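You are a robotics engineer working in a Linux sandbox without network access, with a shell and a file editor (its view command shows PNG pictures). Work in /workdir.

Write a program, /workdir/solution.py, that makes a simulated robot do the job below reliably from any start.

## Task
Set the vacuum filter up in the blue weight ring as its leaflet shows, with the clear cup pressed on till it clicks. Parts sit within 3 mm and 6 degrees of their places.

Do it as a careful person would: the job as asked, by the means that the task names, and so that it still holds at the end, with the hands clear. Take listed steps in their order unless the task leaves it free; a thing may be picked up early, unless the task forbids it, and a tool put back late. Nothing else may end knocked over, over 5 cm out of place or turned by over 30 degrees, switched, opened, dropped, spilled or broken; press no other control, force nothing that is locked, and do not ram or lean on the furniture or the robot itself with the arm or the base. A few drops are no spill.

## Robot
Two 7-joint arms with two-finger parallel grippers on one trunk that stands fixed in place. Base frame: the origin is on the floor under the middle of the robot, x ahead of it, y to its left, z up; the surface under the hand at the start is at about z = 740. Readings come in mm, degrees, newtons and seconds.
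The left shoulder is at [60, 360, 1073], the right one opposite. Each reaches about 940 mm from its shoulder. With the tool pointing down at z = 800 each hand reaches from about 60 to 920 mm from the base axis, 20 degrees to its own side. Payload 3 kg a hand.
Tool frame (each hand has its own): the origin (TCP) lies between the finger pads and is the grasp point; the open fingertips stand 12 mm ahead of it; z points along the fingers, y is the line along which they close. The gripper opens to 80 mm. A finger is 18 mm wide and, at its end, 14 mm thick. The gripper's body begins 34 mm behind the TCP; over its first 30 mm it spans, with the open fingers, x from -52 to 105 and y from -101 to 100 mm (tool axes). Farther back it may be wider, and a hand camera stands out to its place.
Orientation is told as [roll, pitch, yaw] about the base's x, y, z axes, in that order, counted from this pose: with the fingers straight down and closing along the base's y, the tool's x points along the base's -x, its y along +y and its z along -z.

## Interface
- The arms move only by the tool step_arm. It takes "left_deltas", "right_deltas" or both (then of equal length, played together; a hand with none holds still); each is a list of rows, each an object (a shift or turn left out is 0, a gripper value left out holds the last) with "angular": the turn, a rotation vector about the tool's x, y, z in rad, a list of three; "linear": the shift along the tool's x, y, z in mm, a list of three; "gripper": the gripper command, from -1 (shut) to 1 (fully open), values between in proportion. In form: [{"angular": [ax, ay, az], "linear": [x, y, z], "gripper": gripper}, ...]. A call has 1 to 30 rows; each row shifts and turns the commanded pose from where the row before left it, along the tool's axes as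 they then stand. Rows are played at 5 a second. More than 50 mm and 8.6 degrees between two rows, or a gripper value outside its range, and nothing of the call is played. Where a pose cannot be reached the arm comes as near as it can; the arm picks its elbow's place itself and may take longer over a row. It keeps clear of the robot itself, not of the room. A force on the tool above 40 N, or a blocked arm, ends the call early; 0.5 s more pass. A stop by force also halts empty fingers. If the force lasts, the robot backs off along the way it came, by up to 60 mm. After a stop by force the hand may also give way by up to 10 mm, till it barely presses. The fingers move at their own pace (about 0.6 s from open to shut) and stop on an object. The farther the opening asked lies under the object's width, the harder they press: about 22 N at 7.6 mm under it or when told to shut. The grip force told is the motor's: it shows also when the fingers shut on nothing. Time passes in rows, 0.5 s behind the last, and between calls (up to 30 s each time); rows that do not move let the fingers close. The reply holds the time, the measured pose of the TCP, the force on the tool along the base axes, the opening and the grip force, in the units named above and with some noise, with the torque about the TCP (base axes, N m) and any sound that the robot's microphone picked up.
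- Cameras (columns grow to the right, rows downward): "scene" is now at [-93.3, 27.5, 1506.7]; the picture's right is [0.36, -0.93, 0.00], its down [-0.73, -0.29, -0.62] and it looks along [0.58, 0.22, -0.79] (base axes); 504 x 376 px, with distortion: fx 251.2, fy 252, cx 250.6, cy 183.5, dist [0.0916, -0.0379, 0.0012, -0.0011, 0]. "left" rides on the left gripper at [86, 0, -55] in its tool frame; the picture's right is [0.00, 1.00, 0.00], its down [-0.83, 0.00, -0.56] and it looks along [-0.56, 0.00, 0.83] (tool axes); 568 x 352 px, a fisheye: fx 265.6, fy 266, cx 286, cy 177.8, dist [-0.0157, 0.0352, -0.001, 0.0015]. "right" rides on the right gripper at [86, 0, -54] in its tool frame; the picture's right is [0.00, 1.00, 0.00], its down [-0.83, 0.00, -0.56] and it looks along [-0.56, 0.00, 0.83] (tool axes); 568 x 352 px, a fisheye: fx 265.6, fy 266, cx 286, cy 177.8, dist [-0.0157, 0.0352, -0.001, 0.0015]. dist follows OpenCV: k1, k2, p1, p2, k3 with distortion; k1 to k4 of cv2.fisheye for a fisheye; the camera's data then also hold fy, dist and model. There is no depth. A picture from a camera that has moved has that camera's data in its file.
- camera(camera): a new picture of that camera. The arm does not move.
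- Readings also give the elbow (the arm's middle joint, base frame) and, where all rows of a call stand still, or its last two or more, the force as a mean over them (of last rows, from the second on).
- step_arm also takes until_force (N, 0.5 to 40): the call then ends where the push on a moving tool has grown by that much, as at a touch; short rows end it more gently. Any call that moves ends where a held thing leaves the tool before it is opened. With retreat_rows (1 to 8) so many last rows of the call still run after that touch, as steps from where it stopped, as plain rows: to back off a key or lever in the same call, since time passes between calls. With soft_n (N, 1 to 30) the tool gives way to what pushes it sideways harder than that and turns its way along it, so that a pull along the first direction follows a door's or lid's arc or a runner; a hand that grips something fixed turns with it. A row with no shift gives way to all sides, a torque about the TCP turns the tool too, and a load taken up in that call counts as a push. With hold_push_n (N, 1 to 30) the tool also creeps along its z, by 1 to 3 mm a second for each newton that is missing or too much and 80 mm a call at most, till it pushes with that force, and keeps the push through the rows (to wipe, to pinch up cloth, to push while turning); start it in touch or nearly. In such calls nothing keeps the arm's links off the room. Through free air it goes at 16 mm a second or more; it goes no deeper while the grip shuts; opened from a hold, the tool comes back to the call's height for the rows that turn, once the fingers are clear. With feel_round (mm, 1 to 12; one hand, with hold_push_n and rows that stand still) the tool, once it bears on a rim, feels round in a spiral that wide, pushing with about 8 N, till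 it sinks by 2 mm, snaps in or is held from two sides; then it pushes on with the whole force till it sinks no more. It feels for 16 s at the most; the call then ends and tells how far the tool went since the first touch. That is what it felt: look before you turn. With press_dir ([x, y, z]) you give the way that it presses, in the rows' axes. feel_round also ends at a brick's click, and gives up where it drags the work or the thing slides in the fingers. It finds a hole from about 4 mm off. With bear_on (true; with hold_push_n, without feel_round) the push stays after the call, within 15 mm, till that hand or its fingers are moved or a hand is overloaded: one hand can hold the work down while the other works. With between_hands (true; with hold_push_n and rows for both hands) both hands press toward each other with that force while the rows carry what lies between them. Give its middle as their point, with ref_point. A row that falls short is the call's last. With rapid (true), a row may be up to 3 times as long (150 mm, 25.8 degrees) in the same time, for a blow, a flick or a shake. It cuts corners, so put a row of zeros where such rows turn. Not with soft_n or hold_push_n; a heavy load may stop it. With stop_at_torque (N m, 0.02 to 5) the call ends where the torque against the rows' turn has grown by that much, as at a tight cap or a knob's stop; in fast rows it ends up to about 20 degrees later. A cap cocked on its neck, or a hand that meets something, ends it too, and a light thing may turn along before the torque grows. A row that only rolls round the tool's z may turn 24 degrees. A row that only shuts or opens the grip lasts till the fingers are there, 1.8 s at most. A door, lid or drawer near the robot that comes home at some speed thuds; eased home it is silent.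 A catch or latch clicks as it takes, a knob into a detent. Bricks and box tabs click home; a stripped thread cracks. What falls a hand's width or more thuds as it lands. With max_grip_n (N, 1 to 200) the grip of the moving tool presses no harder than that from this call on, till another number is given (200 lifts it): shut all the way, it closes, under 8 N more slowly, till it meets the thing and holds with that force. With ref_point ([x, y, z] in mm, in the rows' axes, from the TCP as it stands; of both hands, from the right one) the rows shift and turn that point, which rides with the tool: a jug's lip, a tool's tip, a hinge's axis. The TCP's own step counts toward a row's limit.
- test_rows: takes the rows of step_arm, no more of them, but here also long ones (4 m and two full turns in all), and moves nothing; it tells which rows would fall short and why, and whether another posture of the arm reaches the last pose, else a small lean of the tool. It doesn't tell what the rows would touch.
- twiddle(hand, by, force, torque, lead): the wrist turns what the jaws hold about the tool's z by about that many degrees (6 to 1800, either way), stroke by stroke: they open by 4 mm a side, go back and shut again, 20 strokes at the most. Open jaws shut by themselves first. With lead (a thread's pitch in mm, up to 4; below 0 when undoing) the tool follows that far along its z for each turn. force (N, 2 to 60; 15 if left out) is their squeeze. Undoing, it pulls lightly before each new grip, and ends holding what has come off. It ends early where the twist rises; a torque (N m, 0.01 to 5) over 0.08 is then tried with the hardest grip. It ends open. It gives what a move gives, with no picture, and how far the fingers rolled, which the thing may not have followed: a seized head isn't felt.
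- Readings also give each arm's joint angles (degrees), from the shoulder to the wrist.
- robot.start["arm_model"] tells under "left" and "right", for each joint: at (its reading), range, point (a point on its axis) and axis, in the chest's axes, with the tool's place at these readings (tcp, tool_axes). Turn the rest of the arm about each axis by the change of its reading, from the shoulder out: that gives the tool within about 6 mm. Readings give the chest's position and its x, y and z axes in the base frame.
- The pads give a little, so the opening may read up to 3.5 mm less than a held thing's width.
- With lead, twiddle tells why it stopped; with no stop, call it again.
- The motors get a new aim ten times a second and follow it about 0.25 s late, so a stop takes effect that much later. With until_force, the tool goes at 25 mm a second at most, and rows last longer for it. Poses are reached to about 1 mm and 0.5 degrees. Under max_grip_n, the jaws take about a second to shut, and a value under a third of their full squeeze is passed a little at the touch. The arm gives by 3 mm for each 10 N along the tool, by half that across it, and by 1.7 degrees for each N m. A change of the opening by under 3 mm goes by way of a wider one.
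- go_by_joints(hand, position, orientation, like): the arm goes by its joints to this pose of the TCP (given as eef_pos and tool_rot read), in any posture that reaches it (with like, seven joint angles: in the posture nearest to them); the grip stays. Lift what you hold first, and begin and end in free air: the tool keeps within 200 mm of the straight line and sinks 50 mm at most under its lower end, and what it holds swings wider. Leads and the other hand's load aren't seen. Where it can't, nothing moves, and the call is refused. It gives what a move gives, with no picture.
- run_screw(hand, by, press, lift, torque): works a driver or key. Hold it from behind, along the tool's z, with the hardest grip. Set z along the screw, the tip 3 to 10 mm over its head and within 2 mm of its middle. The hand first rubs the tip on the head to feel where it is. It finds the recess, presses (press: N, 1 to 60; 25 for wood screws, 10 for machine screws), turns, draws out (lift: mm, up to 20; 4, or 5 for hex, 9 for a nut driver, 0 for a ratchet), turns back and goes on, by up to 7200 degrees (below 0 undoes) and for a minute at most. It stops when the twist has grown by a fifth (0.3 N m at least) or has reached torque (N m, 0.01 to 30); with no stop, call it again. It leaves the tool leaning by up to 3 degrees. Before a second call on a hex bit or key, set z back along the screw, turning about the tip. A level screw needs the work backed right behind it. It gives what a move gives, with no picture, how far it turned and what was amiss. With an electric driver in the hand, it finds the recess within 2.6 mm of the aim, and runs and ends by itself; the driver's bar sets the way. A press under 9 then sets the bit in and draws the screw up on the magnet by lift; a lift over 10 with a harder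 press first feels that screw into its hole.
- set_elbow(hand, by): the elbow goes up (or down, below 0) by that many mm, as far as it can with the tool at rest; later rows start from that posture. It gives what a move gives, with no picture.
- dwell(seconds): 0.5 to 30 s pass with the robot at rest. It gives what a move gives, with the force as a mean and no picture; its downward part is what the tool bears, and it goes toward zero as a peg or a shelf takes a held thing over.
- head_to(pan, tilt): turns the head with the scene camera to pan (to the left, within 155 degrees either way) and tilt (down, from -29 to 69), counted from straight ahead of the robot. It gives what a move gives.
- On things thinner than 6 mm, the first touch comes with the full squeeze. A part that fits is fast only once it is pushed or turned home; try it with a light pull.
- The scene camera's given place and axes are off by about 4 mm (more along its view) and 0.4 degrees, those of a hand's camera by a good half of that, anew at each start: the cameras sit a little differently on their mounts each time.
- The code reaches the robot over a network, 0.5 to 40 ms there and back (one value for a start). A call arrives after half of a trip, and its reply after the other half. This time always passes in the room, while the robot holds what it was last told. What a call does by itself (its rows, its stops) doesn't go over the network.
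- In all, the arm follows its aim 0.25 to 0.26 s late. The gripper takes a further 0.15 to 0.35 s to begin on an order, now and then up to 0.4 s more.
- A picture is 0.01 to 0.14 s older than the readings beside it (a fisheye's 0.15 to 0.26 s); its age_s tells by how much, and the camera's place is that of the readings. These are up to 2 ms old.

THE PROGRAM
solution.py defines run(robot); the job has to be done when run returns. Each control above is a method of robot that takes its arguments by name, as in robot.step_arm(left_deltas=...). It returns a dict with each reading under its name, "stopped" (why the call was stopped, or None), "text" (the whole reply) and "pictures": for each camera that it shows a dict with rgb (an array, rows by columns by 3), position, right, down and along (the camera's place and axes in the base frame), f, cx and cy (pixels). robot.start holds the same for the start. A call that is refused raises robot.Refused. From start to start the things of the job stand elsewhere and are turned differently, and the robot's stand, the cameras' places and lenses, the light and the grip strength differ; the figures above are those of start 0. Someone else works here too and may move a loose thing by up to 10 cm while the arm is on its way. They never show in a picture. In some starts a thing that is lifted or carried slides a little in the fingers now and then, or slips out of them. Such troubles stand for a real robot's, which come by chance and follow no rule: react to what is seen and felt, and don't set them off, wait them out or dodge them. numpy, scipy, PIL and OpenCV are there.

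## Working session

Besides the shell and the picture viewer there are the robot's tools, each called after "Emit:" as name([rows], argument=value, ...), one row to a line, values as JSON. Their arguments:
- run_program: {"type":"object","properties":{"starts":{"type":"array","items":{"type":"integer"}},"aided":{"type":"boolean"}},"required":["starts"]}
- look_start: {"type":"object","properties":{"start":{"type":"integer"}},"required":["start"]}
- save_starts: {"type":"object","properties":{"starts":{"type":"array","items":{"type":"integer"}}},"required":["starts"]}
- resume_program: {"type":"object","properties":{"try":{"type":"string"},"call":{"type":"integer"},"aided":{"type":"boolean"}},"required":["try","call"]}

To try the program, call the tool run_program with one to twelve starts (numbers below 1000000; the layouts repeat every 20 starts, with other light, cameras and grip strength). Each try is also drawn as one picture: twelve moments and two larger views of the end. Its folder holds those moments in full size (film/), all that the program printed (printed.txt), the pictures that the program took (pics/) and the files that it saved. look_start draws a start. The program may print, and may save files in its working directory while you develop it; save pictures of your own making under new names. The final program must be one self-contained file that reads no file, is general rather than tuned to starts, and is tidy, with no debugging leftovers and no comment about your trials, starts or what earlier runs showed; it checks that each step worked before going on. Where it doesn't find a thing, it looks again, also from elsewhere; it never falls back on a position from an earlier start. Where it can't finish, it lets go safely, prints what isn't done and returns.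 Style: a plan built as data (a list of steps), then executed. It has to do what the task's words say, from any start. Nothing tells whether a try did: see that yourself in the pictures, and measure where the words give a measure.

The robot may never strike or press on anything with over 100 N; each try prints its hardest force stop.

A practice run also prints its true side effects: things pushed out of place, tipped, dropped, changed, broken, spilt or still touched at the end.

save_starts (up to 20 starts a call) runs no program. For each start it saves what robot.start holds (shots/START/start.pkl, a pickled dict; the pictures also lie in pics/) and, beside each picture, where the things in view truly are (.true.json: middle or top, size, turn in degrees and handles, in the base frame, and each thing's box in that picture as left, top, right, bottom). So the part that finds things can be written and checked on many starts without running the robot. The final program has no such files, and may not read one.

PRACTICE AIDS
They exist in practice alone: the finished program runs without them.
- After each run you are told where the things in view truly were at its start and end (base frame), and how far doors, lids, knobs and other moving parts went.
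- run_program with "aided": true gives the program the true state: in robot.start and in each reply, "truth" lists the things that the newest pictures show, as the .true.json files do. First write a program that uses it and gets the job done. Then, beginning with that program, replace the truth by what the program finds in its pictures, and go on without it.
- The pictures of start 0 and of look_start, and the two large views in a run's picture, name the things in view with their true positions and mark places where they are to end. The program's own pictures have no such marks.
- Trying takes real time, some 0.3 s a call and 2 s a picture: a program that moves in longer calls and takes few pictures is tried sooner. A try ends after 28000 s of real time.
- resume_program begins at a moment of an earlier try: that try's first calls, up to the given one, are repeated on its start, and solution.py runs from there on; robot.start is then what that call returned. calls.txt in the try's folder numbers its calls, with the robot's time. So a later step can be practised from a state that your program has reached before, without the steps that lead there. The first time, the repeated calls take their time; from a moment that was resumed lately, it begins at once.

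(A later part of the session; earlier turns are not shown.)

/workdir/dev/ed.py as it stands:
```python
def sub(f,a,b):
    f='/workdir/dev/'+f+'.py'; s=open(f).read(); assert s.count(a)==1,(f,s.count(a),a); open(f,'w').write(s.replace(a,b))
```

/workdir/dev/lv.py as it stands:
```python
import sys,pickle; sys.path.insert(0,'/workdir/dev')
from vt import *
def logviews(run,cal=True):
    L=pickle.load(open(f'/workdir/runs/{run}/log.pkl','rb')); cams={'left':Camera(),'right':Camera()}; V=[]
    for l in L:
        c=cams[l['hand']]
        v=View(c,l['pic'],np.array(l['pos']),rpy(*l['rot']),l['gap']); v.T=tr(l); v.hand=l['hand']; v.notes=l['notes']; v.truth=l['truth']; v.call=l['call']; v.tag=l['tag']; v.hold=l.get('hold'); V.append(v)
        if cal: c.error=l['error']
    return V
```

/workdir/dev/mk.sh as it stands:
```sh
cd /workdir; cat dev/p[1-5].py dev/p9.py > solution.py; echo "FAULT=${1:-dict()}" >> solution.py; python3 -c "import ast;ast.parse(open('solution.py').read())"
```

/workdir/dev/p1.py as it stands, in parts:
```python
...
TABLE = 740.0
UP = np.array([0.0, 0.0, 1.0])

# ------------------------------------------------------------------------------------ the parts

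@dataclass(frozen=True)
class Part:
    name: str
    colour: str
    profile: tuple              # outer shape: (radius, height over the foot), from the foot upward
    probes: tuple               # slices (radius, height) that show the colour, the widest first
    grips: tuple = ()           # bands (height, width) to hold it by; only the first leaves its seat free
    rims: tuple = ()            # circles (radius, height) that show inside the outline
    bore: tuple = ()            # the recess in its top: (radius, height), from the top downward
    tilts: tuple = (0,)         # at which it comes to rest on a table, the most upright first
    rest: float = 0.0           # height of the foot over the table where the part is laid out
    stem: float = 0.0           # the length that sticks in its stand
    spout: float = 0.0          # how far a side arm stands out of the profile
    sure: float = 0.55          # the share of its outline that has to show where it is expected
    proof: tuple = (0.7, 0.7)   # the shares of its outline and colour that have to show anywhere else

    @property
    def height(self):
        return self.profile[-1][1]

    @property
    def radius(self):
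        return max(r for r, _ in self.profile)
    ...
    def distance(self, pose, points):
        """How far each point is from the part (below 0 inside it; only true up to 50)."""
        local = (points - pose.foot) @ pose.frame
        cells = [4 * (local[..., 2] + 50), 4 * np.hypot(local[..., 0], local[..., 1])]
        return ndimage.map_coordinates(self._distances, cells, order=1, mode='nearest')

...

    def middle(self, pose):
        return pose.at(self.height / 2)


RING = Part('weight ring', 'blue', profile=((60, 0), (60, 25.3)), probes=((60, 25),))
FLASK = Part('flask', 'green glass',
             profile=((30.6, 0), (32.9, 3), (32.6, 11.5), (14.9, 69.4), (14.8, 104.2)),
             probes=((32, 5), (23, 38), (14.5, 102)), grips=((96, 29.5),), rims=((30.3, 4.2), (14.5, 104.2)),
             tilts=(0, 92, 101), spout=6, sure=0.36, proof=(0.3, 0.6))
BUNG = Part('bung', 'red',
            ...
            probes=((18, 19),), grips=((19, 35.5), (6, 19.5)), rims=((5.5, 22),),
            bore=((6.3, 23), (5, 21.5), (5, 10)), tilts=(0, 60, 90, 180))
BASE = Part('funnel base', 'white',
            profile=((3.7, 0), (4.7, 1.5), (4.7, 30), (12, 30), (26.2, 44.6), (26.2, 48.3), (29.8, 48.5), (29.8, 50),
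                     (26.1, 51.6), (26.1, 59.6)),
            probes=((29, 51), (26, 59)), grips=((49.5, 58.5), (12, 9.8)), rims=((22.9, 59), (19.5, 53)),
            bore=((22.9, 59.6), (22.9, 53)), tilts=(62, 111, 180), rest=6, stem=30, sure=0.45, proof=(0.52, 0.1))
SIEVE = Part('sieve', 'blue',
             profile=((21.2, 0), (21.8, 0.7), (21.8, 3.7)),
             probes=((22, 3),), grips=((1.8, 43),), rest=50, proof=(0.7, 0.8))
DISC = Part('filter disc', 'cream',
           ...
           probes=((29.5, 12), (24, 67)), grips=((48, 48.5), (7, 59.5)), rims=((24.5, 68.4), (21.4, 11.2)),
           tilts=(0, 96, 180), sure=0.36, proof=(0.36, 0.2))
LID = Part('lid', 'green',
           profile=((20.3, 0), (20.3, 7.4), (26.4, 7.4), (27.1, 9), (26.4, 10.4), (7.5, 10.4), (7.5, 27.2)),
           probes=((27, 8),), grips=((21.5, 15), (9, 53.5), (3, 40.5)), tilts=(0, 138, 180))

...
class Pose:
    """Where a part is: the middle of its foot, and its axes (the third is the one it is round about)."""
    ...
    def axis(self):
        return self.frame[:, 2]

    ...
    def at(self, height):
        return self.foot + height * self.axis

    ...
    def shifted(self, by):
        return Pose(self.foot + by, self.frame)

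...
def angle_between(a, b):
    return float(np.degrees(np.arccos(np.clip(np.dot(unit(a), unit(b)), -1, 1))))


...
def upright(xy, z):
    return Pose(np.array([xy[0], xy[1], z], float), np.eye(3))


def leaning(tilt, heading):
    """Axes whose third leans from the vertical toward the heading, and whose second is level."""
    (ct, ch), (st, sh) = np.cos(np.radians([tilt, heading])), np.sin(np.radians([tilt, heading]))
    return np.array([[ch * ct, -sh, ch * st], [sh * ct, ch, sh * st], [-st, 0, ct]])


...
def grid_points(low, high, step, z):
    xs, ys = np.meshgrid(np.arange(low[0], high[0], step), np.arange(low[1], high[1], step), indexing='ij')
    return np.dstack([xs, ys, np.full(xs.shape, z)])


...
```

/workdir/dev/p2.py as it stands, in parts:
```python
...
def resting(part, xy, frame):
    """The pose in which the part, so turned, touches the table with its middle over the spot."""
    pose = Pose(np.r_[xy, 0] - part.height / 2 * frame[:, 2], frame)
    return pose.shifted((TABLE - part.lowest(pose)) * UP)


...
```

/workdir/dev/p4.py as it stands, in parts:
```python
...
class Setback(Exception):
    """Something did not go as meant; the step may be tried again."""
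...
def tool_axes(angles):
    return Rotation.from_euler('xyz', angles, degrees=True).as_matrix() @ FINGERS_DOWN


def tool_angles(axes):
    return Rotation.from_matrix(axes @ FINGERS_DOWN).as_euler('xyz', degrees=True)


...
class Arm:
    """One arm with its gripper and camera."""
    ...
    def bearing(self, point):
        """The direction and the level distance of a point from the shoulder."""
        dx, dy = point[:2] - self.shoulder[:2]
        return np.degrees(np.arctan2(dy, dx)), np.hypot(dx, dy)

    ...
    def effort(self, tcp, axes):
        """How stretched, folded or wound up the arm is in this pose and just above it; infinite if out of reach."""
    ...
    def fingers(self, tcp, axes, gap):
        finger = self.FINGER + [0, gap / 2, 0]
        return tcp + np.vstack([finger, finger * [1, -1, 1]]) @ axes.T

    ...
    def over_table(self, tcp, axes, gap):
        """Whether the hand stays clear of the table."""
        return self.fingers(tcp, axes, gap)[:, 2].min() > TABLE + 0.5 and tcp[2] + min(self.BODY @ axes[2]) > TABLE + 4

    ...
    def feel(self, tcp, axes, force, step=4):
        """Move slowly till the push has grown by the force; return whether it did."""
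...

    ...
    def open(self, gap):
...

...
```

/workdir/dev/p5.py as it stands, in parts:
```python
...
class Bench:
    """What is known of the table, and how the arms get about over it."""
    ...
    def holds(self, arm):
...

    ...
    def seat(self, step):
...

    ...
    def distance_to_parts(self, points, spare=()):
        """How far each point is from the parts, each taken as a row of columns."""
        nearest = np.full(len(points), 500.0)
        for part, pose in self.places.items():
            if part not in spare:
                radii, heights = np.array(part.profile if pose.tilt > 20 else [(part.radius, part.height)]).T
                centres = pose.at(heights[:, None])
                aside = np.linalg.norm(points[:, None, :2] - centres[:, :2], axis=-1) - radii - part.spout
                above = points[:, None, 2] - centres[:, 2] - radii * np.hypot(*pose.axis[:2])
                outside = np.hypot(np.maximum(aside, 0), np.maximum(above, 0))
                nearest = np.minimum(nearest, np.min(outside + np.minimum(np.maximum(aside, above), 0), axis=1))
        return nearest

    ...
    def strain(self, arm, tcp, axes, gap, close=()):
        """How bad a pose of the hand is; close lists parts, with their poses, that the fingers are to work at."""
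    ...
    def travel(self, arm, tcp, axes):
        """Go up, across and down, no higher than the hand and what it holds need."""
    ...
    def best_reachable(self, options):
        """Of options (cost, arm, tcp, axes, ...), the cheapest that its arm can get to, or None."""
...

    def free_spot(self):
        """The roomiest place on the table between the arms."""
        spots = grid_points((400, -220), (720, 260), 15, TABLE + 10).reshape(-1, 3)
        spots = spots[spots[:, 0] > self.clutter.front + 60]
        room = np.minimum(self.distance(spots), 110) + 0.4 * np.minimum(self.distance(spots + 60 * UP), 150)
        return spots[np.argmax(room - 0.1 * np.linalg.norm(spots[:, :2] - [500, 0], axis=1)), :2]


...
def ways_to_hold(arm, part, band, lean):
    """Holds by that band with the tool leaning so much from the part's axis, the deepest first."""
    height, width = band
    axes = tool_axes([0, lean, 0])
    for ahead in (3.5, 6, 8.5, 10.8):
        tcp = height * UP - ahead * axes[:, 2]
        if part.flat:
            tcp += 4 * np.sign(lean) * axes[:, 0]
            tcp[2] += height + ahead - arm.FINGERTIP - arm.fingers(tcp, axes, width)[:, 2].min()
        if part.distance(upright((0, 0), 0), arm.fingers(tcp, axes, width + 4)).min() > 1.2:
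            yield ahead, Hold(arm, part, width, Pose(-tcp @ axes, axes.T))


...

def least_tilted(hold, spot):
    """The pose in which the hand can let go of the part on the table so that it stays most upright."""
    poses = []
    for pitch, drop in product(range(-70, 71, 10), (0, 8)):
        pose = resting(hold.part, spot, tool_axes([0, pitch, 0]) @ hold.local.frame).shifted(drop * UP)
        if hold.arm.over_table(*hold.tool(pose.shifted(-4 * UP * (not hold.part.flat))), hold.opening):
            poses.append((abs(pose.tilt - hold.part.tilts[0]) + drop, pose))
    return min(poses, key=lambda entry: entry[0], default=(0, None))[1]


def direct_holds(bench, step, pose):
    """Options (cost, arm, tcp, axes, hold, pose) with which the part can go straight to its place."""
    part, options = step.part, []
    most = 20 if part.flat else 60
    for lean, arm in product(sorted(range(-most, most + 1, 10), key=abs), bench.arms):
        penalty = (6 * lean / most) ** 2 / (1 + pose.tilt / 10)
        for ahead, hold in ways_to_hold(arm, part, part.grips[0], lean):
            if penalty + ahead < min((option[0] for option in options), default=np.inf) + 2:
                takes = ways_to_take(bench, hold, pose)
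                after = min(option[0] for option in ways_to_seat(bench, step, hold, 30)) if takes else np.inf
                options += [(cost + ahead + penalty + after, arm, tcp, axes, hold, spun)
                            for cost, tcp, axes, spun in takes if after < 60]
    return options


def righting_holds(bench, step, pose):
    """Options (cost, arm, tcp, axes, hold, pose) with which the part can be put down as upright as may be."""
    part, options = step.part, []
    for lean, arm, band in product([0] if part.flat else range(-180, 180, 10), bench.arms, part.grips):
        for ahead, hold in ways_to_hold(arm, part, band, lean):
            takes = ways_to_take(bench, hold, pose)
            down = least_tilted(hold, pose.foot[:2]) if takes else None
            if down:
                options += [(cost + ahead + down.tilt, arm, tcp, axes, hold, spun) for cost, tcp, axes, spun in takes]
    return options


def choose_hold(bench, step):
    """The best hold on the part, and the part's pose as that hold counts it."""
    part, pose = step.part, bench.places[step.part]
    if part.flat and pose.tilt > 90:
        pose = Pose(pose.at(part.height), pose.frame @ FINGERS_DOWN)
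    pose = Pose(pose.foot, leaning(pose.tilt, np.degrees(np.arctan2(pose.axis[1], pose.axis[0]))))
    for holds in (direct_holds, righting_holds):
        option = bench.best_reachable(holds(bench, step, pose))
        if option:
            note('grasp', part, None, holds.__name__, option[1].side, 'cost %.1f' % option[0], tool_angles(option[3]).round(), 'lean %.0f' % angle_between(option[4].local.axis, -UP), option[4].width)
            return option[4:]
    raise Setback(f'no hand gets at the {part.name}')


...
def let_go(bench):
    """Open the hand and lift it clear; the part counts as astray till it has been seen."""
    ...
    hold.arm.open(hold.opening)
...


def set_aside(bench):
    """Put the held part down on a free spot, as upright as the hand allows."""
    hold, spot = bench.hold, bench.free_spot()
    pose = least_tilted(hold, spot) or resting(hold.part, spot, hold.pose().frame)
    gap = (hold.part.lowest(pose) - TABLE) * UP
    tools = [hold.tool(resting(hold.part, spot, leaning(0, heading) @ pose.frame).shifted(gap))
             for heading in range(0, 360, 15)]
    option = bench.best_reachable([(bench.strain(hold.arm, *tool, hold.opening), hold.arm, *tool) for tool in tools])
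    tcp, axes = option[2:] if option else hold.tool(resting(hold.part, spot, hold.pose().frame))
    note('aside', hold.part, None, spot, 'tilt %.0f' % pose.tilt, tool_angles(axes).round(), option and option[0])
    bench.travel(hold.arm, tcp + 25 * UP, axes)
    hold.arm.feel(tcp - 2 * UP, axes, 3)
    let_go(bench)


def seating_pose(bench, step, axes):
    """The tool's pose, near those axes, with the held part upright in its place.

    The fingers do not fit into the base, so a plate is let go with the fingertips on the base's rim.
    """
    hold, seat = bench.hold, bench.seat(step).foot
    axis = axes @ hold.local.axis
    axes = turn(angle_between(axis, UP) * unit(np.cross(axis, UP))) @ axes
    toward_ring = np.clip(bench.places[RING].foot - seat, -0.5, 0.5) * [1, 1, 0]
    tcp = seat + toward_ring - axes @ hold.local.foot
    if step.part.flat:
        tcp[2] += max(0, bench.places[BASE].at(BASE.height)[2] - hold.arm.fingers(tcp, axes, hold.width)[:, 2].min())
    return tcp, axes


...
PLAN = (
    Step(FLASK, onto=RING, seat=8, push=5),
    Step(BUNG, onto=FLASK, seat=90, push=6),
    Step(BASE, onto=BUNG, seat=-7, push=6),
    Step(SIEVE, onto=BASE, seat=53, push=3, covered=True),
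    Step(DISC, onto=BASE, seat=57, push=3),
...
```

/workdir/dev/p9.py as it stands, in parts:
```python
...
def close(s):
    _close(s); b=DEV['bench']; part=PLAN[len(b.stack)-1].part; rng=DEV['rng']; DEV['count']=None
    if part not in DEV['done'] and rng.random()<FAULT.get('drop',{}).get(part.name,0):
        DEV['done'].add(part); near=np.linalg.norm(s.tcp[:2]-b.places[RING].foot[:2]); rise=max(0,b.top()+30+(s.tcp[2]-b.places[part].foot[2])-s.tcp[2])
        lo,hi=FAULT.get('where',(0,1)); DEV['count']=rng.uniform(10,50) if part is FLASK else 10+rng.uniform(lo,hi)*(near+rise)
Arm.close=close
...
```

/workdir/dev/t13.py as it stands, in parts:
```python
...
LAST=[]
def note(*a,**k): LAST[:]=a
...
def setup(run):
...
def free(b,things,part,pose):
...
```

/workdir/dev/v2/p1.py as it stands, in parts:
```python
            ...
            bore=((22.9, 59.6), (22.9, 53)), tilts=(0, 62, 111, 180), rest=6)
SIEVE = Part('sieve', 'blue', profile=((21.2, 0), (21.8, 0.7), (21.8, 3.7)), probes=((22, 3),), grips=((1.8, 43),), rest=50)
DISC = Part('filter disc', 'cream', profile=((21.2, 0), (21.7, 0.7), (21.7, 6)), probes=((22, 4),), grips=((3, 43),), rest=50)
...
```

View /workdir/x.png

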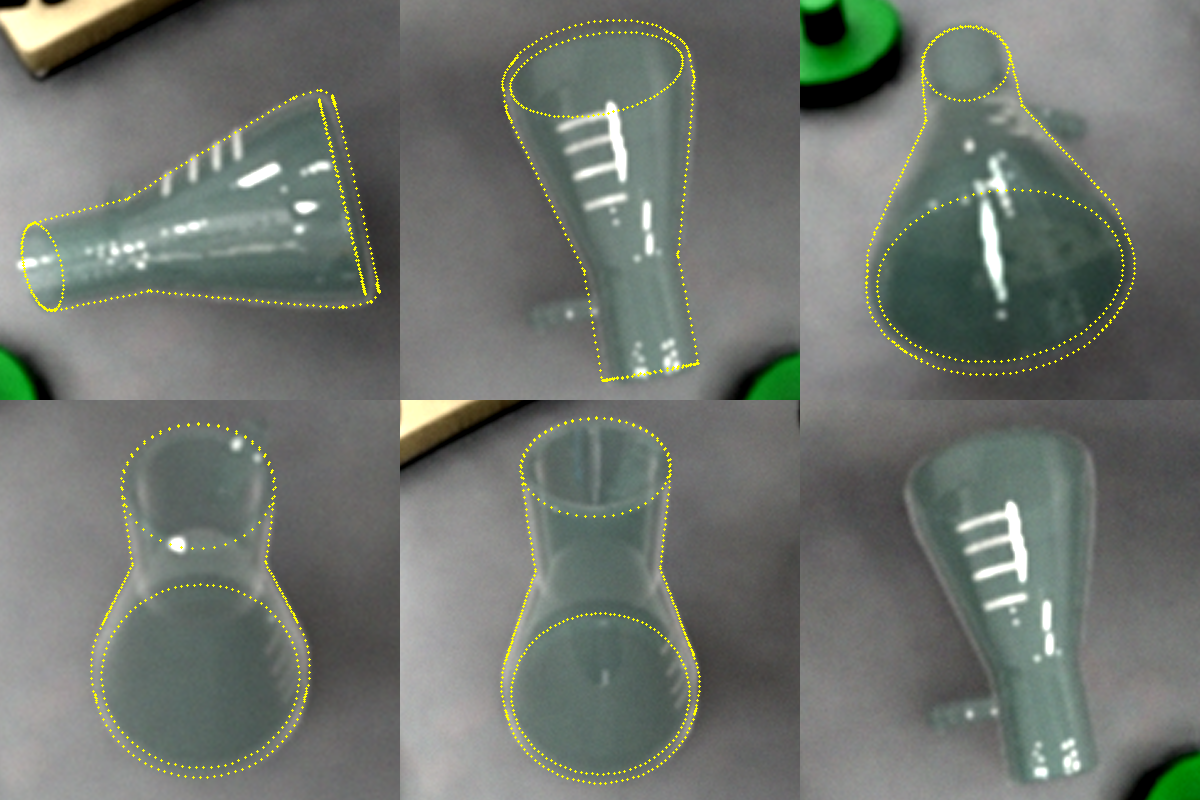

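```bash
cd /workdir/dev && python3 - <<'E'
from ed import sub
sub('p1',"    spout: float = 0.0          # how far a side arm stands out of the profile\n","    side_arm: tuple = (0, 0)    # how far it reaches from the axis, and its height\n")
sub('p1',"the most upright first\n","the most upright first\n    rights: float = 180         # let go at up to this tilt, it settles at the first of them\n")
sub('p1',"proof: tuple = (0.7, 0.7) ","proof: tuple = (0.7, 0.4) ")
sub('p1',"grips=((96, 29.5),), rims=((30.3, 4.2), (14.5, 104.2)),\n             tilts=(0, 92, 101), spout=6,","grips=((96, 29.5), (7, 65.5)),\n             rims=((30.3, 4.2), (14.5, 104.2)), tilts=(0, 92, 101), rights=33, side_arm=(39, 82),\n            ")
sub('p1',"tilts=(0, 60, 90, 180))","tilts=(0, 60, 90, 180), rights=26)")
sub('p1',"tilts=(62, 111, 180), rest=6, stem=30, sure","tilts=(62, 111, 180), rights=85, rest=6, stem=30,\n            sure")
sub('p1',"rest=50, proof=(0.7, 0.8))","rest=50)")
sub('p1',"tilts=(0, 96, 180), sure","tilts=(0, 96, 180), rights=38, sure")
sub('p1',"tilts=(0, 138, 180))","tilts=(0, 138, 180), rights=70)")
sub('p1',"""    def middle(self, pose):
        return pose.at(self.height / 2)
""","""    def middle(self, pose):
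        return pose.at(self.height / 2)

    def settles(self, tilt):
        \"\"\"The tilt at which it comes to rest if it is let go at this one.\"\"\"
        return self.tilts[0] if tilt <= self.rights else min(self.tilts[1:], key=lambda rest: abs(rest - tilt))
""")
sub('p5',"""                radii, heights = np.array(part.profile if pose.tilt > 20 else [(part.radius, part.height)]).T
""","""                outline = part.profile if pose.tilt > 20 else ((part.radius, part.height),)
                radii, heights = np.array(outline + (part.side_arm,)).T
""")
sub('p5'," - radii - part.spout\n"," - radii\n")
s=open('p5.py').read()
a=s.index("    def free_spot(self):"); b=s.index("\n\n# ------------------------------------------------------------------------------------"[:20],a)
s=s[:a]+'''    def free_spots(self, arm):
        """A few roomy places (cost, xy) on the table within easy reach of the arm."""
        cells = grid_points((self.clutter.front + 50, -330), (760, 340), 15, TABLE + 10).reshape(-1, 3)
        room = np.minimum(self.distance(cells), 110) + 0.4 * np.minimum(self.distance(cells + 60 * UP), 150)
        efforts = [arm.effort(cell, tool_axes([0, 0, arm.bearing(cell)[0]])) for cell in cells]
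        costs = (170 - room) / 3 + 3 * np.array(efforts) + abs(cells[:, 1]) / 40
        spots = []
        for best in np.argsort(costs):
            if len(spots) < 5 and all(np.linalg.norm(cells[best, :2] - xy) > 55 for _, xy in spots):
                spots.append((costs[best], cells[best, :2]))
        return spots
'''+s[b:]
a=s.index("def least_tilted"); b=s.index("def direct_holds")
s=s[:a]+'''def ways_to_release(hold):
    """Options (cost, pose) with which the hand can let go of the part on a table; the more upright, the cheaper."""
    part, options = hold.part, []
    for pitch, drop in product(range(-70, 71, 10), (0, 8)):
        pose = resting(part, (0, 0), tool_axes([0, pitch, 0]) @ hold.local.frame).shifted(drop * UP)
        if hold.arm.over_table(*hold.tool(pose.shifted(-4 * UP * (not part.flat))), hold.opening):
            rest = part.settles(pose.tilt)
            options.append((rest + abs(pose.tilt - rest) / 2 + drop, pose))
    return sorted(options, key=lambda option: option[0])


'''+s[b:]
a=s.index("def set_aside"); b=s.index("def seating_pose")
s=s[:a]+'''def set_aside(bench):
    """Put the held part down on a free spot, as upright as the hand allows."""
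    hold, options = bench.hold, []
    for (crowding, spot), (cost, pose) in product(bench.free_spots(hold.arm), ways_to_release(hold)[:12]):
        for heading in range(0, 360, 20):
            spin = leaning(0, heading)
            tool = hold.tool(Pose(spin @ pose.foot + [*spot, 0], spin @ pose.frame))
            options.append((crowding + cost + bench.strain(hold.arm, *tool, hold.opening), hold.arm, *tool))
    option = bench.best_reachable(options)
    if option is None:
        raise Setback(f'there is no room to put the {hold.part.name} down')
    _, arm, tcp, axes = option
    note('aside', hold.part, None, tcp, 'tilt %.0f' % hold.pose(tcp, axes).tilt, tool_angles(axes).round(), option[0])
    bench.travel(arm, tcp + 25 * UP, axes)
    arm.feel(tcp - 2 * UP, axes, 3)
    let_go(bench)


'''+s[b:]
open('p5.py','w').write(s)
sub('p5',"""            down = least_tilted(hold, pose.foot[:2]) if takes else None
            if down:
                options += [(cost + ahead + down.tilt, arm, tcp, axes, hold, spun) for cost, tcp, axes, spun in takes]
""","""            for after, _ in ways_to_release(hold)[:1] if takes else ():
                options += [(cost + ahead + after, arm, tcp, axes, hold, spun) for cost, tcp, axes, spun in takes]
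""")
sub('p5',"""        if part.distance(upright((0, 0), 0), arm.fingers(tcp, axes, width + 4)).min() > 1.2:
""","""        fingers = arm.fingers(tcp, axes, width + 4)
        over_side_arm = fingers[np.hypot(*fingers.T[:2]) < part.side_arm[0], 2] - part.side_arm[1]
        if part.distance(upright((0, 0), 0), fingers).min() > 1.2 and (all(over_side_arm > 5) or all(over_side_arm < -5)):
""")
E
cat t13.py; sed -n '/^FLASK/,/^BUNG/p' p1.py
```

```text
# offline: how often is a moved / fallen part graspable
from lv import *
import time
for _p in '45': exec(open(f'/workdir/dev/p{_p}.py').read())
LAST=[]
def note(*a,**k): LAST[:]=a
class R:
    Refused=KeyError
    start={s+k:v for s in('left','right') for k,v in {'_joint angles':[0]*7,'_eef_pos':[380,500*(1 if s=='left' else -1),1080],'_tool_rot':[0,0,0],'_finger_gap':80}.items()}
Arm.reaches=lambda s,t,a:True
Bench.make_way=lambda s,a:None
def setup(run):
    V=logviews(run); T={}; things={}
    for v in V[:14]:
        for p,c in v.T.items(): T.setdefault(p,c)
        for t in v.truth: things.setdefault((t['name'],tuple(t['centre'])),t)
    b=Bench(R()); b.places={p:upright(T[p],TABLE+p.rest) for p in T}; b.clutter=Clutter(V[:6],b.places); return b,list(things.values())
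def free(b,things,part,pose):
    P=part.hull(pose)
    if b.distance_to_parts(P*[1,1,0]+[0,0,745],[part]).min()<3: return False
    for t in things:
        if t['name'] in TN or 'size' not in t: continue
        a=np.radians(t.get('yaw',0)); d=P[:,:2]-t['centre'][:2]; u=d@[np.cos(a),np.sin(a)]; w=d@[-np.sin(a),np.cos(a)]
        if np.any((abs(u)<t['size'][0]/2+3)&(abs(w)<t['size'][1]/2+3)): return False
    return P[:,0].min()>b.clutter.front-30
if __name__=='__main__':
  rng=np.random.default_rng(int(sys.argv[1])); lying=sys.argv[2]=='1'
  for run in sys.argv[3:]:
    run=run.rstrip('/').split('/')[-1]; b,things=setup(run); o=[]
    for step in PLAN:
        part=step.part; home=b.places[part]
        for k in range(3):
            for _ in range(100):
                a=rng.uniform(0,6.28); xy=home.foot[:2]+rng.uniform(50,100)*np.array([np.cos(a),np.sin(a)])
                tilt=rng.choice(part.tilts[1:] or (0,)) if lying else 0
                pose=resting(part,xy,leaning(tilt,rng.uniform(0,360)))
                if free(b,things,part,pose): break
            else: continue
            b.places[part]=pose; t0=time.time()
            try: choose_hold(b,step); r='%s %s %s'%(LAST[3][:3],LAST[5],LAST[7])
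            except Setback as e: r='NONE'
            bad='NONE' in r or (not lying and 'rig' in r) or float(r.split()[2])>60+100*lying
            if bad or len(sys.argv)<5: print(run,part.name,'tilt',tilt,xy.round(),'ring',b.places[RING].foot[:2].round(),r,'%.1fs'%(time.time()-t0))
            o.append(bad)
        b.places[part]=b.seat(step); b.stack.append(part)
    print(run,sum(o),'of',len(o))
FLASK = Part('flask', 'green glass',
             profile=((30.6, 0), (32.9, 3), (32.6, 11.5), (14.9, 69.4), (14.8, 104.2)),
             probes=((32, 5), (23, 38), (14.5, 102)), grips=((96, 29.5), (7, 65.5)),
             rims=((30.3, 4.2), (14.5, 104.2)), tilts=(0, 92, 101), rights=33, side_arm=(39, 82),
             sure=0.36, proof=(0.3, 0.6))
BUNG = Part('bung', 'red',
```

```bash
cd /workdir/dev && cat > t17.py <<'E'
# offline: chains of regrasps for fallen parts
from t13 import *
import t13
G=t13.__dict__
def chain(b,step):
    part=step.part; o=[]
    for k in range(5):
        try: hold,pose=choose_hold(b,step)
        except Setback: o.append('NONE'); return o,False
        kind=LAST[3][:3]; o.append('%s %s %s w%s'%(kind,LAST[5][5:],LAST[7][5:],LAST[8]))
        if kind=='dir': return o,True
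        b.hold=hold; del b.places[part]; got=[]
        Bench.travel=lambda s,a,t,x:None; Arm.feel=lambda s,t,x,f:got.append((t,x)); G['let_go']=lambda b:None
        try: set_aside(b)
        except Setback: o.append('NOROOM'); return o,False
        finally: b.hold=None
        p=hold.pose(*got[0]); t=part.settles(p.tilt); o.append('(down %.0f->%d c%.0f)'%(p.tilt,t,LAST[-1]))
        b.places[part]=resting(part,part.middle(p)[:2],leaning(t,np.degrees(np.arctan2(p.axis[1],p.axis[0]))))
    return o,False
rng=np.random.default_rng(int(sys.argv[1])); names=sys.argv[2].split(',')
for run in sys.argv[3:]:
    run=run.rstrip('/').split('/')[-1]; b,things=setup(run)
    for step in PLAN:
        part=step.part; home=b.places[part]
        for k in range(2*(part.name in names or names==['all'])):
            for _ in range(100):
                a=rng.uniform(0,6.28); u=rng.uniform(); xy=u*home.foot[:2]+(1-u)*b.places[RING].foot[:2]+rng.uniform(20,130)*np.array([np.cos(a),np.sin(a)])
                tilt=rng.choice(part.tilts[(part is not BASE):] or (0,))
                pose=resting(part,xy,leaning(tilt,rng.uniform(0,360)))
                if free(b,things,part,pose): break
            else: continue
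            b.places[part]=pose; t0=time.time(); o,ok=chain(b,step)
            print('ok  ' if ok else 'FAIL',run[-7:],part.name,'tilt',tilt,xy.round(),' '.join(o),'%.0fs'%(time.time()-t0),flush=True)
        b.places[part]=b.seat(step); b.stack.append(part)
E
(timeout 560 python3 t17.py 1 flask ../runs/020_* > /tmp/a.txt &  timeout 560 python3 t17.py 2 all ../runs/021_start6[36] ../runs/019_start41 > /tmp/b.txt; wait); cat /tmp/a.txt /tmp/b.txt
```

```text
ok   start48 flask tilt 101 [620.  -1.] rig 25.6 80 w65.5 (down 30->0 c23) dir 3.7 0 w29.5 6s
ok   start48 flask tilt 101 [699.   5.] dir 82.0 60 w29.5 0s
ok   start51 flask tilt 92 [417. -26.] rig 25.2 80 w65.5 (down 30->0 c33) dir 3.5 0 w29.5 7s
ok   start51 flask tilt 92 [364. -57.] dir 22.1 60 w29.5 0s
ok   start54 flask tilt 101 [448.   9.] rig 19.9 70 w29.5 (down 10->0 c10) dir 3.5 0 w29.5 5s
ok   start54 flask tilt 92 [480.   5.] rig 15.0 70 w29.5 (down 10->0 c12) dir 3.5 0 w29.5 5s
ok   start55 flask tilt 92 [611. 151.] rig 20.2 70 w29.5 (down 10->0 c17) dir 3.5 0 w29.5 5s
ok   start55 flask tilt 101 [500. 238.] dir 106.6 60 w29.5 0s
ok   start57 flask tilt 101 [517.  -0.] rig 25.0 80 w65.5 (down 30->0 c22) dir 3.5 0 w29.5 6s
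ok   start57 flask tilt 101 [512.   3.] rig 28.9 80 w65.5 (down 30->0 c28) dir 3.5 0 w29.5 5s
ok   start58 flask tilt 92 [639. 264.] dir 18.3 40 w29.5 0s
ok   start58 flask tilt 92 [608. 246.] dir 18.6 40 w29.5 0s
ok   start59 flask tilt 101 [528. 201.] dir 75.8 60 w29.5 0s
ok   start59 flask tilt 101 [465. 229.] dir 50.2 60 w29.5 0s
ok   start63 flask tilt 92 [499. 111.] dir 19.7 40 w29.5 0s
ok   start63 flask tilt 101 [456.   9.] rig 29.7 80 w65.5 (down 30->0 c30) dir 3.5 0 w29.5 6s
ok   start63 bung tilt 90 [354. -11.] rig 73.4 110 w35.5 (down 70->60 c73) dir 7.7 50 w35.5 6s
FAIL start63 bung tilt 90 [ 385. -128.] NONE 1s
FAIL start63 funnel base tilt 62 [ 527. -153.] NONE 1s
ok   start63 funnel base tilt 62 [ 619. -125.] rig 199.6 90 w58.5 (down 60->62 c70) dir 8.3 50 w58.5 6s
ok   start63 sieve tilt 0 [448. -42.] dir 57.4 0 w43 1s
FAIL start63 sieve tilt 0 [430. -53.] NONE 1s
FAIL start63 filter disc tilt 0 [431. -43.] NONE 1s
ok   start63 filter disc tilt 0 [573.  54.] dir 63.0 10 w43 1s
ok   start63 cup tilt 180 [376. -32.] rig 101.6 160 w59.5 (down 100->96 c101) dir 11.2 50 w48.5 28s
ok   start63 cup tilt 96 [435. -64.] dir 15.3 60 w48.5 0s
ok   start63 lid tilt 138 [395.   9.] rig 40.6 110 w40.5 (down 60->0 c32) dir 3.5 0 w15 8s
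ok   start63 lid tilt 138 [314. 187.] rig 39.7 110 w40.5 (down 60->0 c32) dir 3.5 0 w15 7s
ok   start66 flask tilt 92 [ 521. -242.] rig 102.3 140 w65.5 (down 90->92 c115) dir 17.5 60 w29.5 4s
ok   start66 flask tilt 101 [ 515. -147.] rig 28.7 80 w65.5 (down 30->0 c39) dir 3.5 0 w29.5 5s
ok   start66 bung tilt 180 [ 748. -212.] rig 123.8 150 w19.5 (down 120->90 c128) rig 63.6 80 w35.5 (down 60->60 c82) dir 10.2 60 w35.5 10s
FAIL start66 bung tilt 90 [742. -93.] NONE 1s
ok   start66 funnel base tilt 180 [ 736. -198.] rig 120.6 170 w9.8 (down 120->111 c141) rig 76.1 90 w58.5 (down 70->62 c87) dir 19.7 60 w58.5 16s
ok   start66 funnel base tilt 111 [ 594. -217.] rig 88.7 100 w9.8 (down 80->62 c92) dir 19.7 60 w58.5 5s
ok   start66 sieve tilt 0 [ 690. -167.] dir 66.4 10 w43 1s
FAIL start66 sieve tilt 0 [621. -25.] NONE 2s
ok   start66 filter disc tilt 0 [ 482. -189.] dir 10.9 0 w43 1s
ok   start66 filter disc tilt 0 [ 649. -206.] dir 58.4 0 w43 1s
ok   start66 cup tilt 96 [702. -23.] rig 26.4 90 w48.5 (down 30->0 c25) dir 4.7 0 w48.5 5s
ok   start66 cup tilt 180 [672. -26.] rig 101.9 150 w59.5 (down 110->96 c108) rig 24.1 70 w48.5 (down 30->0 c20) dir 4.7 0 w48.5 26s
ok   start66 lid tilt 138 [594. 114.] rig 111.7 120 w53.5 (down 60->0 c42) dir 3.5 0 w15 9s
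ok   start66 lid tilt 180 [ 517. -119.] rig 142.7 160 w53.5 (down 140->138 c141) rig 39.6 110 w40.5 (down 60->0 c35) dir 3.5 0 w15 27s
ok   start41 flask tilt 92 [552.  96.] dir 56.6 60 w29.5 0s
ok   start41 flask tilt 101 [421.  82.] rig 28.5 80 w65.5 (down 30->0 c26) dir 3.5 0 w29.5 7s
ok   start41 bung tilt 90 [ 445. -185.] dir 44.5 60 w35.5 0s
FAIL start41 bung tilt 90 [436. -13.] NONE 1s
ok   start41 funnel base tilt 180 [ 608. -112.] rig 124.8 150 w9.8 (down 120->111 c122) dir 70.8 60 w58.5 22s
ok   start41 funnel base tilt 180 [ 468. -133.] rig 119.3 170 w9.8 (down 110->111 c123) dir 70.8 60 w58.5 19s
FAIL start41 sieve tilt 0 [419. -25.] NONE 1s
ok   start41 sieve tilt 0 [ 471. -306.] dir 163.0 20 w43 1s
ok   start41 filter disc tilt 0 [ 455. -140.] dir 49.5 0 w43 1s
ok   start41 filter disc tilt 0 [ 432. -196.] dir 31.4 10 w43 1s
ok   start41 cup tilt 180 [397.  22.] rig 101.6 160 w59.5 (down 100->96 c100) dir 11.3 50 w48.5 24s
ok   start41 cup tilt 96 [372.  14.] dir 16.9 60 w48.5 1s
ok   start41 lid tilt 180 [451.  70.] rig 142.5 180 w53.5 (down 140->138 c139) rig 40.7 110 w40.5 (down 60->0 c32) dir 3.5 0 w15 23s
ok   start41 lid tilt 180 [400.  19.] rig 142.5 180 w53.5 (down 140->138 c139) rig 40.7 110 w40.5 (down 60->0 c32) dir 3.5 0 w15 22s
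```

```bash
cd /workdir/dev && python3 - <<'E'
from ed import sub
sub('p5',"""    for holds in (direct_holds, righting_holds):
        option = bench.best_reachable(holds(bench, step, pose))
        if option:
            note('grasp', part, None, holds.__name__, option[1].side, 'cost %.1f' % option[0], tool_angles(option[3]).round(), 'lean %.0f' % angle_between(option[4].local.axis, -UP), option[4].width)
            return option[4:]
    raise Setback(f'no hand gets at the {part.name}')
""","""    fallen = part.settles(pose.tilt) != part.tilts[0]
    direct = [option for option in direct_holds(bench, step, pose) if option[0] < 30 or not fallen]
    option = bench.best_reachable(direct)
    DIRECT = option is not None
    option = option or bench.best_reachable(righting_holds(bench, step, pose))
    if option is None:
        raise Setback(f'no hand gets at the {part.name}')
    note('grasp', part, None, 'direct_holds' if DIRECT else 'righting_holds', option[1].side, 'cost %.1f' % option[0], tool_angles(option[3]).round(), 'lean %.0f' % angle_between(option[4].local.axis, -UP), option[4].width)
    return option[4:]
""")
s=open('p9.py').read()
s=s.replace("DEV['count']=rng.uniform(10,50) if part is FLASK else 10+rng.uniform(lo,hi)*(near+rise)","DEV['count']=10+rng.uniform(lo,hi)*(near+rise)")
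open('p9.py','w').write(s)
E
sh mk.sh "dict(drop={'flask':1},where=(0.3,0.85),seed=1)"
```

```text
(no output)
```

Emit:
run_program(starts=[63,41,48,54], aided=true)

```text
start 63: the program ran to its end; ended at 1446 s after 534 calls; force stops 0; side effects: none; picture: runs/026_start63/film.png
truly, at the start (base frame, mm): flask weight ring middle [542.0, -41.0, 753.0], turned -71.0 degrees; side-arm flask middle [427.0, 104.0, 792.0], turned 29.0 degrees; rubber bung middle [421.0, -87.0, 751.0], turned -22.0 degrees; funnel base middle [592.0, -214.0, 776.0], turned -98.0 degrees; sieve plate middle [515.0, -203.0, 792.0], turned -98.0 degrees; filter disc middle [441.0, -193.0, 793.0], turned -98.0 degrees; funnel lid middle [320.0, 135.0, 753.0], turned -162.0 degrees; funnel cup middle [318.0, -93.0, 774.0], turned 64.0 degrees; shipping label middle [515.0, -450.0, 815.0], turned -90.0 degrees; tails jar middle [420.0, -325.0, 761.0], turned -90.0 degrees; funnel stand middle [515.0, -203.0, 765.0], turned -98.0 degrees; main jar middle [390.0, -405.0, 761.0], turned -90.0 degrees; label feeder middle [541.0, -450.0, 777.0], turned -90.0 degrees; vacuum filter leaflet middle [754.0, -11.0, 873.0], turned -85.0 degrees; heads jar middle [390.0, -485.0, 761.0], turned -90.0 degrees; slotted rotor middle [574.0, 280.0, 782.0], turned -90.0 degrees
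truly, at the end (base frame, mm): flask weight ring middle [542.0, -41.0, 753.0], turned -71.0 degrees; side-arm flask middle [580.0, -95.0, 783.0], turned 36.0 degrees; rubber bung middle [421.0, -87.0, 751.0], turned -22.0 degrees; funnel base middle [592.0, -214.0, 776.0], turned -98.0 degrees; sieve plate middle [515.0, -203.0, 792.0], turned -98.0 degrees; filter disc middle [441.0, -193.0, 793.0], turned -98.0 degrees; funnel lid middle [320.0, 135.0, 753.0], turned -162.0 degrees; funnel cup middle [318.0, -93.0, 774.0], turned 64.0 degrees; shipping label middle [515.0, -450.0, 815.0], turned -90.0 degrees; heads jar middle [390.0, -485.0, 761.0], turned -90.0 degrees; brass thumb nut middle [395.0, 515.0, 748.0], turned -90.0 degrees; main jar middle [390.0, -405.0, 761.0], turned -90.0 degrees; inlet strainer middle [330.0, 490.0, 752.0], turned -90.0 degrees; brass thumb nut middle [395.0, 455.0, 748.0], turned -90.0 degrees; exhaust cap middle [330.0, 410.0, 755.0], turned -90.0 degrees; cold pack middle [305.0, -440.0, 751.0], turned -90.0 degrees
truly, parts that move: brown carton left wall turns from 90 (shut) to 0 (open) degrees: 2 at the start, 2 to 2 on the way, 2 at the end; brown carton left bottom flap turns from 90 (shut) to 0 (open) degrees: 0 at the start, 0 to 0 on the way, 0 at the end; brown carton left top flap turns from 90 (shut) to 0 (open) degrees: 0 at the start, 0 to 0 on the way, 0 at the end
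Setback: the right hand has lost what it held
Setback: the flask is not to be found
Setback: the flask is not to be found
Setback: the flask is not to be found
Not in place: flask, bung, funnel base, sieve, filter disc, cup, lid

start 41: the program ran to its end; ended at 759 s after 445 calls; force stops 0; side effects: none; picture: runs/026_start41/film.png
truly, at the start (base frame, mm): flask weight ring middle [515.0, -54.0, 753.0], turned 176.0 degrees; side-arm flask middle [415.0, 103.0, 792.0], turned -68.0 degrees; rubber bung middle [311.0, -136.0, 751.0], turned 44.0 degrees; funnel base middle [589.0, -205.0, 776.0], turned -73.0 degrees; sieve plate middle [515.0, -228.0, 792.0], turned -73.0 degrees; filter disc middle [443.0, -251.0, 793.0], turned -73.0 degrees; funnel lid middle [340.0, 205.0, 753.0], turned 132.0 degrees; funnel cup middle [332.0, -44.0, 774.0], turned -104.0 degrees; slotted rotor middle [574.0, 280.0, 782.0], turned -90.0 degrees; shipping label middle [515.0, -450.0, 815.0], turned -90.0 degrees; vacuum filter leaflet middle [777.0, -33.0, 873.0], turned -87.0 degrees; pump vane middle [522.0, 280.0, 771.0], turned -90.0 degrees; pump vane middle [475.0, 280.0, 771.0], turned -90.0 degrees; funnel stand middle [515.0, -228.0, 765.0], turned -73.0 degrees; label feeder middle [541.0, -450.0, 777.0], turned -90.0 degrees; rotor stand middle [500.0, 280.0, 753.0], turned -90.0 degrees
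truly, at the end (base frame, mm): flask weight ring middle [515.0, -54.0, 753.0], turned 176.0 degrees; side-arm flask middle [517.0, -56.0, 800.0], turned -41.0 degrees; rubber bung middle [515.0, -55.0, 849.0], turned -14.0 degrees; funnel base middle [515.0, -55.0, 861.0], turned -68.0 degrees; filter disc middle [516.0, -54.0, 891.0], turned 0.0 degrees; funnel lid middle [515.0, -55.0, 956.0], turned 119.0 degrees; funnel cup middle [515.0, -55.0, 916.0], turned -94.0 degrees; shipping label middle [515.0, -450.0, 815.0], turned -90.0 degrees; heads jar middle [390.0, -485.0, 761.0], turned -90.0 degrees; main jar middle [390.0, -405.0, 761.0], turned -90.0 degrees; cold pack middle [305.0, -440.0, 751.0], turned -90.0 degrees; label feeder middle [541.0, -450.0, 777.0], turned -90.0 degrees; pump block middle [490.0, 470.0, 775.0], turned -90.0 degrees; brown carton left wall middle [415.0, -645.0, 748.0], turned to 2.0 degrees (shut 90.0, open 0.0); brown carton left bottom flap middle [328.0, -645.0, 748.0], turned to 0.0 degrees (shut 90.0, open 0.0); tails jar middle [420.0, -325.0, 761.0], turned -90.0 degrees
truly, parts that move: brown carton left wall turns from 90 (shut) to 0 (open) degrees: 2 at the start, 2 to 2 on the way, 2 at the end; brown carton left bottom flap turns from 90 (shut) to 0 (open) degrees: 0 at the start, 0 to 0 on the way, 0 at the end
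Setback: the right hand has lost what it held
Setback: the cup is no longer where it was
The vacuum filter is set up.

start 48: the program ran to its end; ended at 756 s after 443 calls; force stops 0; side effects: none; picture: runs/026_start48/film.png
truly, at the start (base frame, mm): flask weight ring middle [489.0, -50.0, 753.0], turned 165.0 degrees; side-arm flask middle [662.0, 4.0, 792.0], turned -168.0 degrees; rubber bung middle [731.0, -183.0, 751.0], turned -4.0 degrees; funnel base middle [661.0, -251.0, 776.0], turned -103.0 degrees; sieve plate middle [585.0, -233.0, 792.0], turned -103.0 degrees; filter disc middle [512.0, -216.0, 793.0], turned -103.0 degrees; funnel lid middle [512.0, 112.0, 753.0], turned -44.0 degrees; funnel cup middle [613.0, 139.0, 774.0], turned 76.0 degrees; shipping label middle [665.0, -450.0, 815.0], turned -90.0 degrees; tails jar middle [570.0, -325.0, 761.0], turned -90.0 degrees; main jar middle [540.0, -405.0, 761.0], turned -90.0 degrees; label feeder middle [691.0, -450.0, 777.0], turned -90.0 degrees; funnel stand middle [585.0, -233.0, 765.0], turned -103.0 degrees; heads jar middle [540.0, -485.0, 761.0], turned -90.0 degrees; cold pack middle [455.0, -440.0, 751.0], turned -90.0 degrees; exhaust poppet middle [576.0, 280.0, 757.0], turned -90.0 degrees
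truly, at the end (base frame, mm): flask weight ring middle [489.0, -50.0, 753.0], turned 165.0 degrees; side-arm flask middle [491.0, -48.0, 800.0], turned 37.0 degrees; rubber bung middle [490.0, -50.0, 849.0], turned 5.0 degrees; funnel base middle [490.0, -50.0, 861.0], turned -95.0 degrees; filter disc middle [491.0, -50.0, 891.0], turned -84.0 degrees; funnel lid middle [489.0, -49.0, 956.0], turned -64.0 degrees; funnel cup middle [490.0, -50.0, 916.0], turned 26.0 degrees; inlet strainer middle [480.0, 490.0, 752.0], turned -90.0 degrees; cold pack middle [455.0, -440.0, 751.0], turned -90.0 degrees; exhaust cap middle [480.0, 410.0, 755.0], turned -90.0 degrees; heads jar middle [540.0, -485.0, 761.0], turned -90.0 degrees; brass thumb nut middle [545.0, 515.0, 748.0], turned -90.0 degrees; main jar middle [540.0, -405.0, 761.0], turned -90.0 degrees; brass thumb nut middle [545.0, 455.0, 748.0], turned -90.0 degrees; brown carton left bottom flap middle [478.0, -645.0, 748.0], turned to 0.0 degrees (shut 90.0, open 0.0); drive coupling middle [545.0, 390.0, 750.0], turned -90.0 degrees
truly, parts that move: brown carton left bottom flap turns from 90 (shut) to 0 (open) degrees: 0 at the start, 0 to 0 on the way, 0 at the end; brown carton front bottom flap turns from 90 (shut) to 0 (open) degrees: 0 at the start, 0 to 0 on the way, 0 at the end; brown carton left wall turns from 90 (shut) to 0 (open) degrees: 2 at the start, 2 to 2 on the way, 2 at the end
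Setback: the left hand has lost what it held
Setback: the flask is no longer where it was
Setback: the flask is no longer where it was
The vacuum filter is set up.

start 54: the program ran to its end; ended at 812 s after 460 calls; force stops 0; side effects: none; picture: runs/026_start54/film.png
truly, at the start (base frame, mm): flask weight ring middle [401.0, -110.0, 753.0], turned -115.0 degrees; side-arm flask middle [469.0, 47.0, 792.0], turned 129.0 degrees; rubber bung middle [571.0, -142.0, 751.0], turned -53.0 degrees; funnel base middle [473.0, -267.0, 776.0], turned -81.0 degrees; sieve plate middle [396.0, -278.0, 792.0], turned -81.0 degrees; filter disc middle [322.0, -289.0, 793.0], turned -81.0 degrees; funnel lid middle [648.0, 132.0, 753.0], turned 49.0 degrees; funnel cup middle [329.0, 52.0, 774.0], turned -17.0 degrees; slotted rotor middle [574.0, 230.0, 782.0], turned -90.0 degrees; funnel stand middle [396.0, -278.0, 765.0], turned -81.0 degrees; pump vane middle [522.0, 230.0, 771.0], turned -90.0 degrees; tails jar middle [420.0, -375.0, 761.0], turned -90.0 degrees; pump vane middle [475.0, 230.0, 771.0], turned -90.0 degrees; rotor stand middle [500.0, 230.0, 753.0], turned -90.0 degrees; shipping label middle [515.0, -500.0, 815.0], turned -90.0 degrees; exhaust poppet middle [426.0, 230.0, 757.0], turned -90.0 degrees
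truly, at the end (base frame, mm): flask weight ring middle [401.0, -109.0, 753.0], turned -115.0 degrees; side-arm flask middle [404.0, -109.0, 800.0], turned -13.0 degrees; rubber bung middle [402.0, -108.0, 849.0], turned -34.0 degrees; funnel base middle [402.0, -108.0, 861.0], turned -71.0 degrees; filter disc middle [401.0, -107.0, 891.0], turned -66.0 degrees; funnel lid middle [401.0, -108.0, 956.0], turned 39.0 degrees; funnel cup middle [402.0, -108.0, 916.0], turned -17.0 degrees; shipping label middle [515.0, -500.0, 815.0], turned -90.0 degrees; heads jar middle [390.0, -535.0, 761.0], turned -90.0 degrees; main jar middle [390.0, -455.0, 761.0], turned -90.0 degrees; brass thumb nut middle [395.0, 465.0, 748.0], turned -90.0 degrees; inlet strainer middle [330.0, 440.0, 752.0], turned -90.0 degrees; cold pack middle [305.0, -490.0, 751.0], turned -90.0 degrees; label feeder middle [541.0, -500.0, 777.0], turned -90.0 degrees; tails jar middle [420.0, -375.0, 761.0], turned -90.0 degrees; brass thumb nut middle [395.0, 405.0, 748.0], turned -90.0 degrees
truly, parts that move: brown carton left wall turns from 90 (shut) to 0 (open) degrees: 2 at the start, 2 to 2 on the way, 2 at the end
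Setback: the left hand has lost what it held
Setback: the right hand has lost what it held
The vacuum filter is set up.
```

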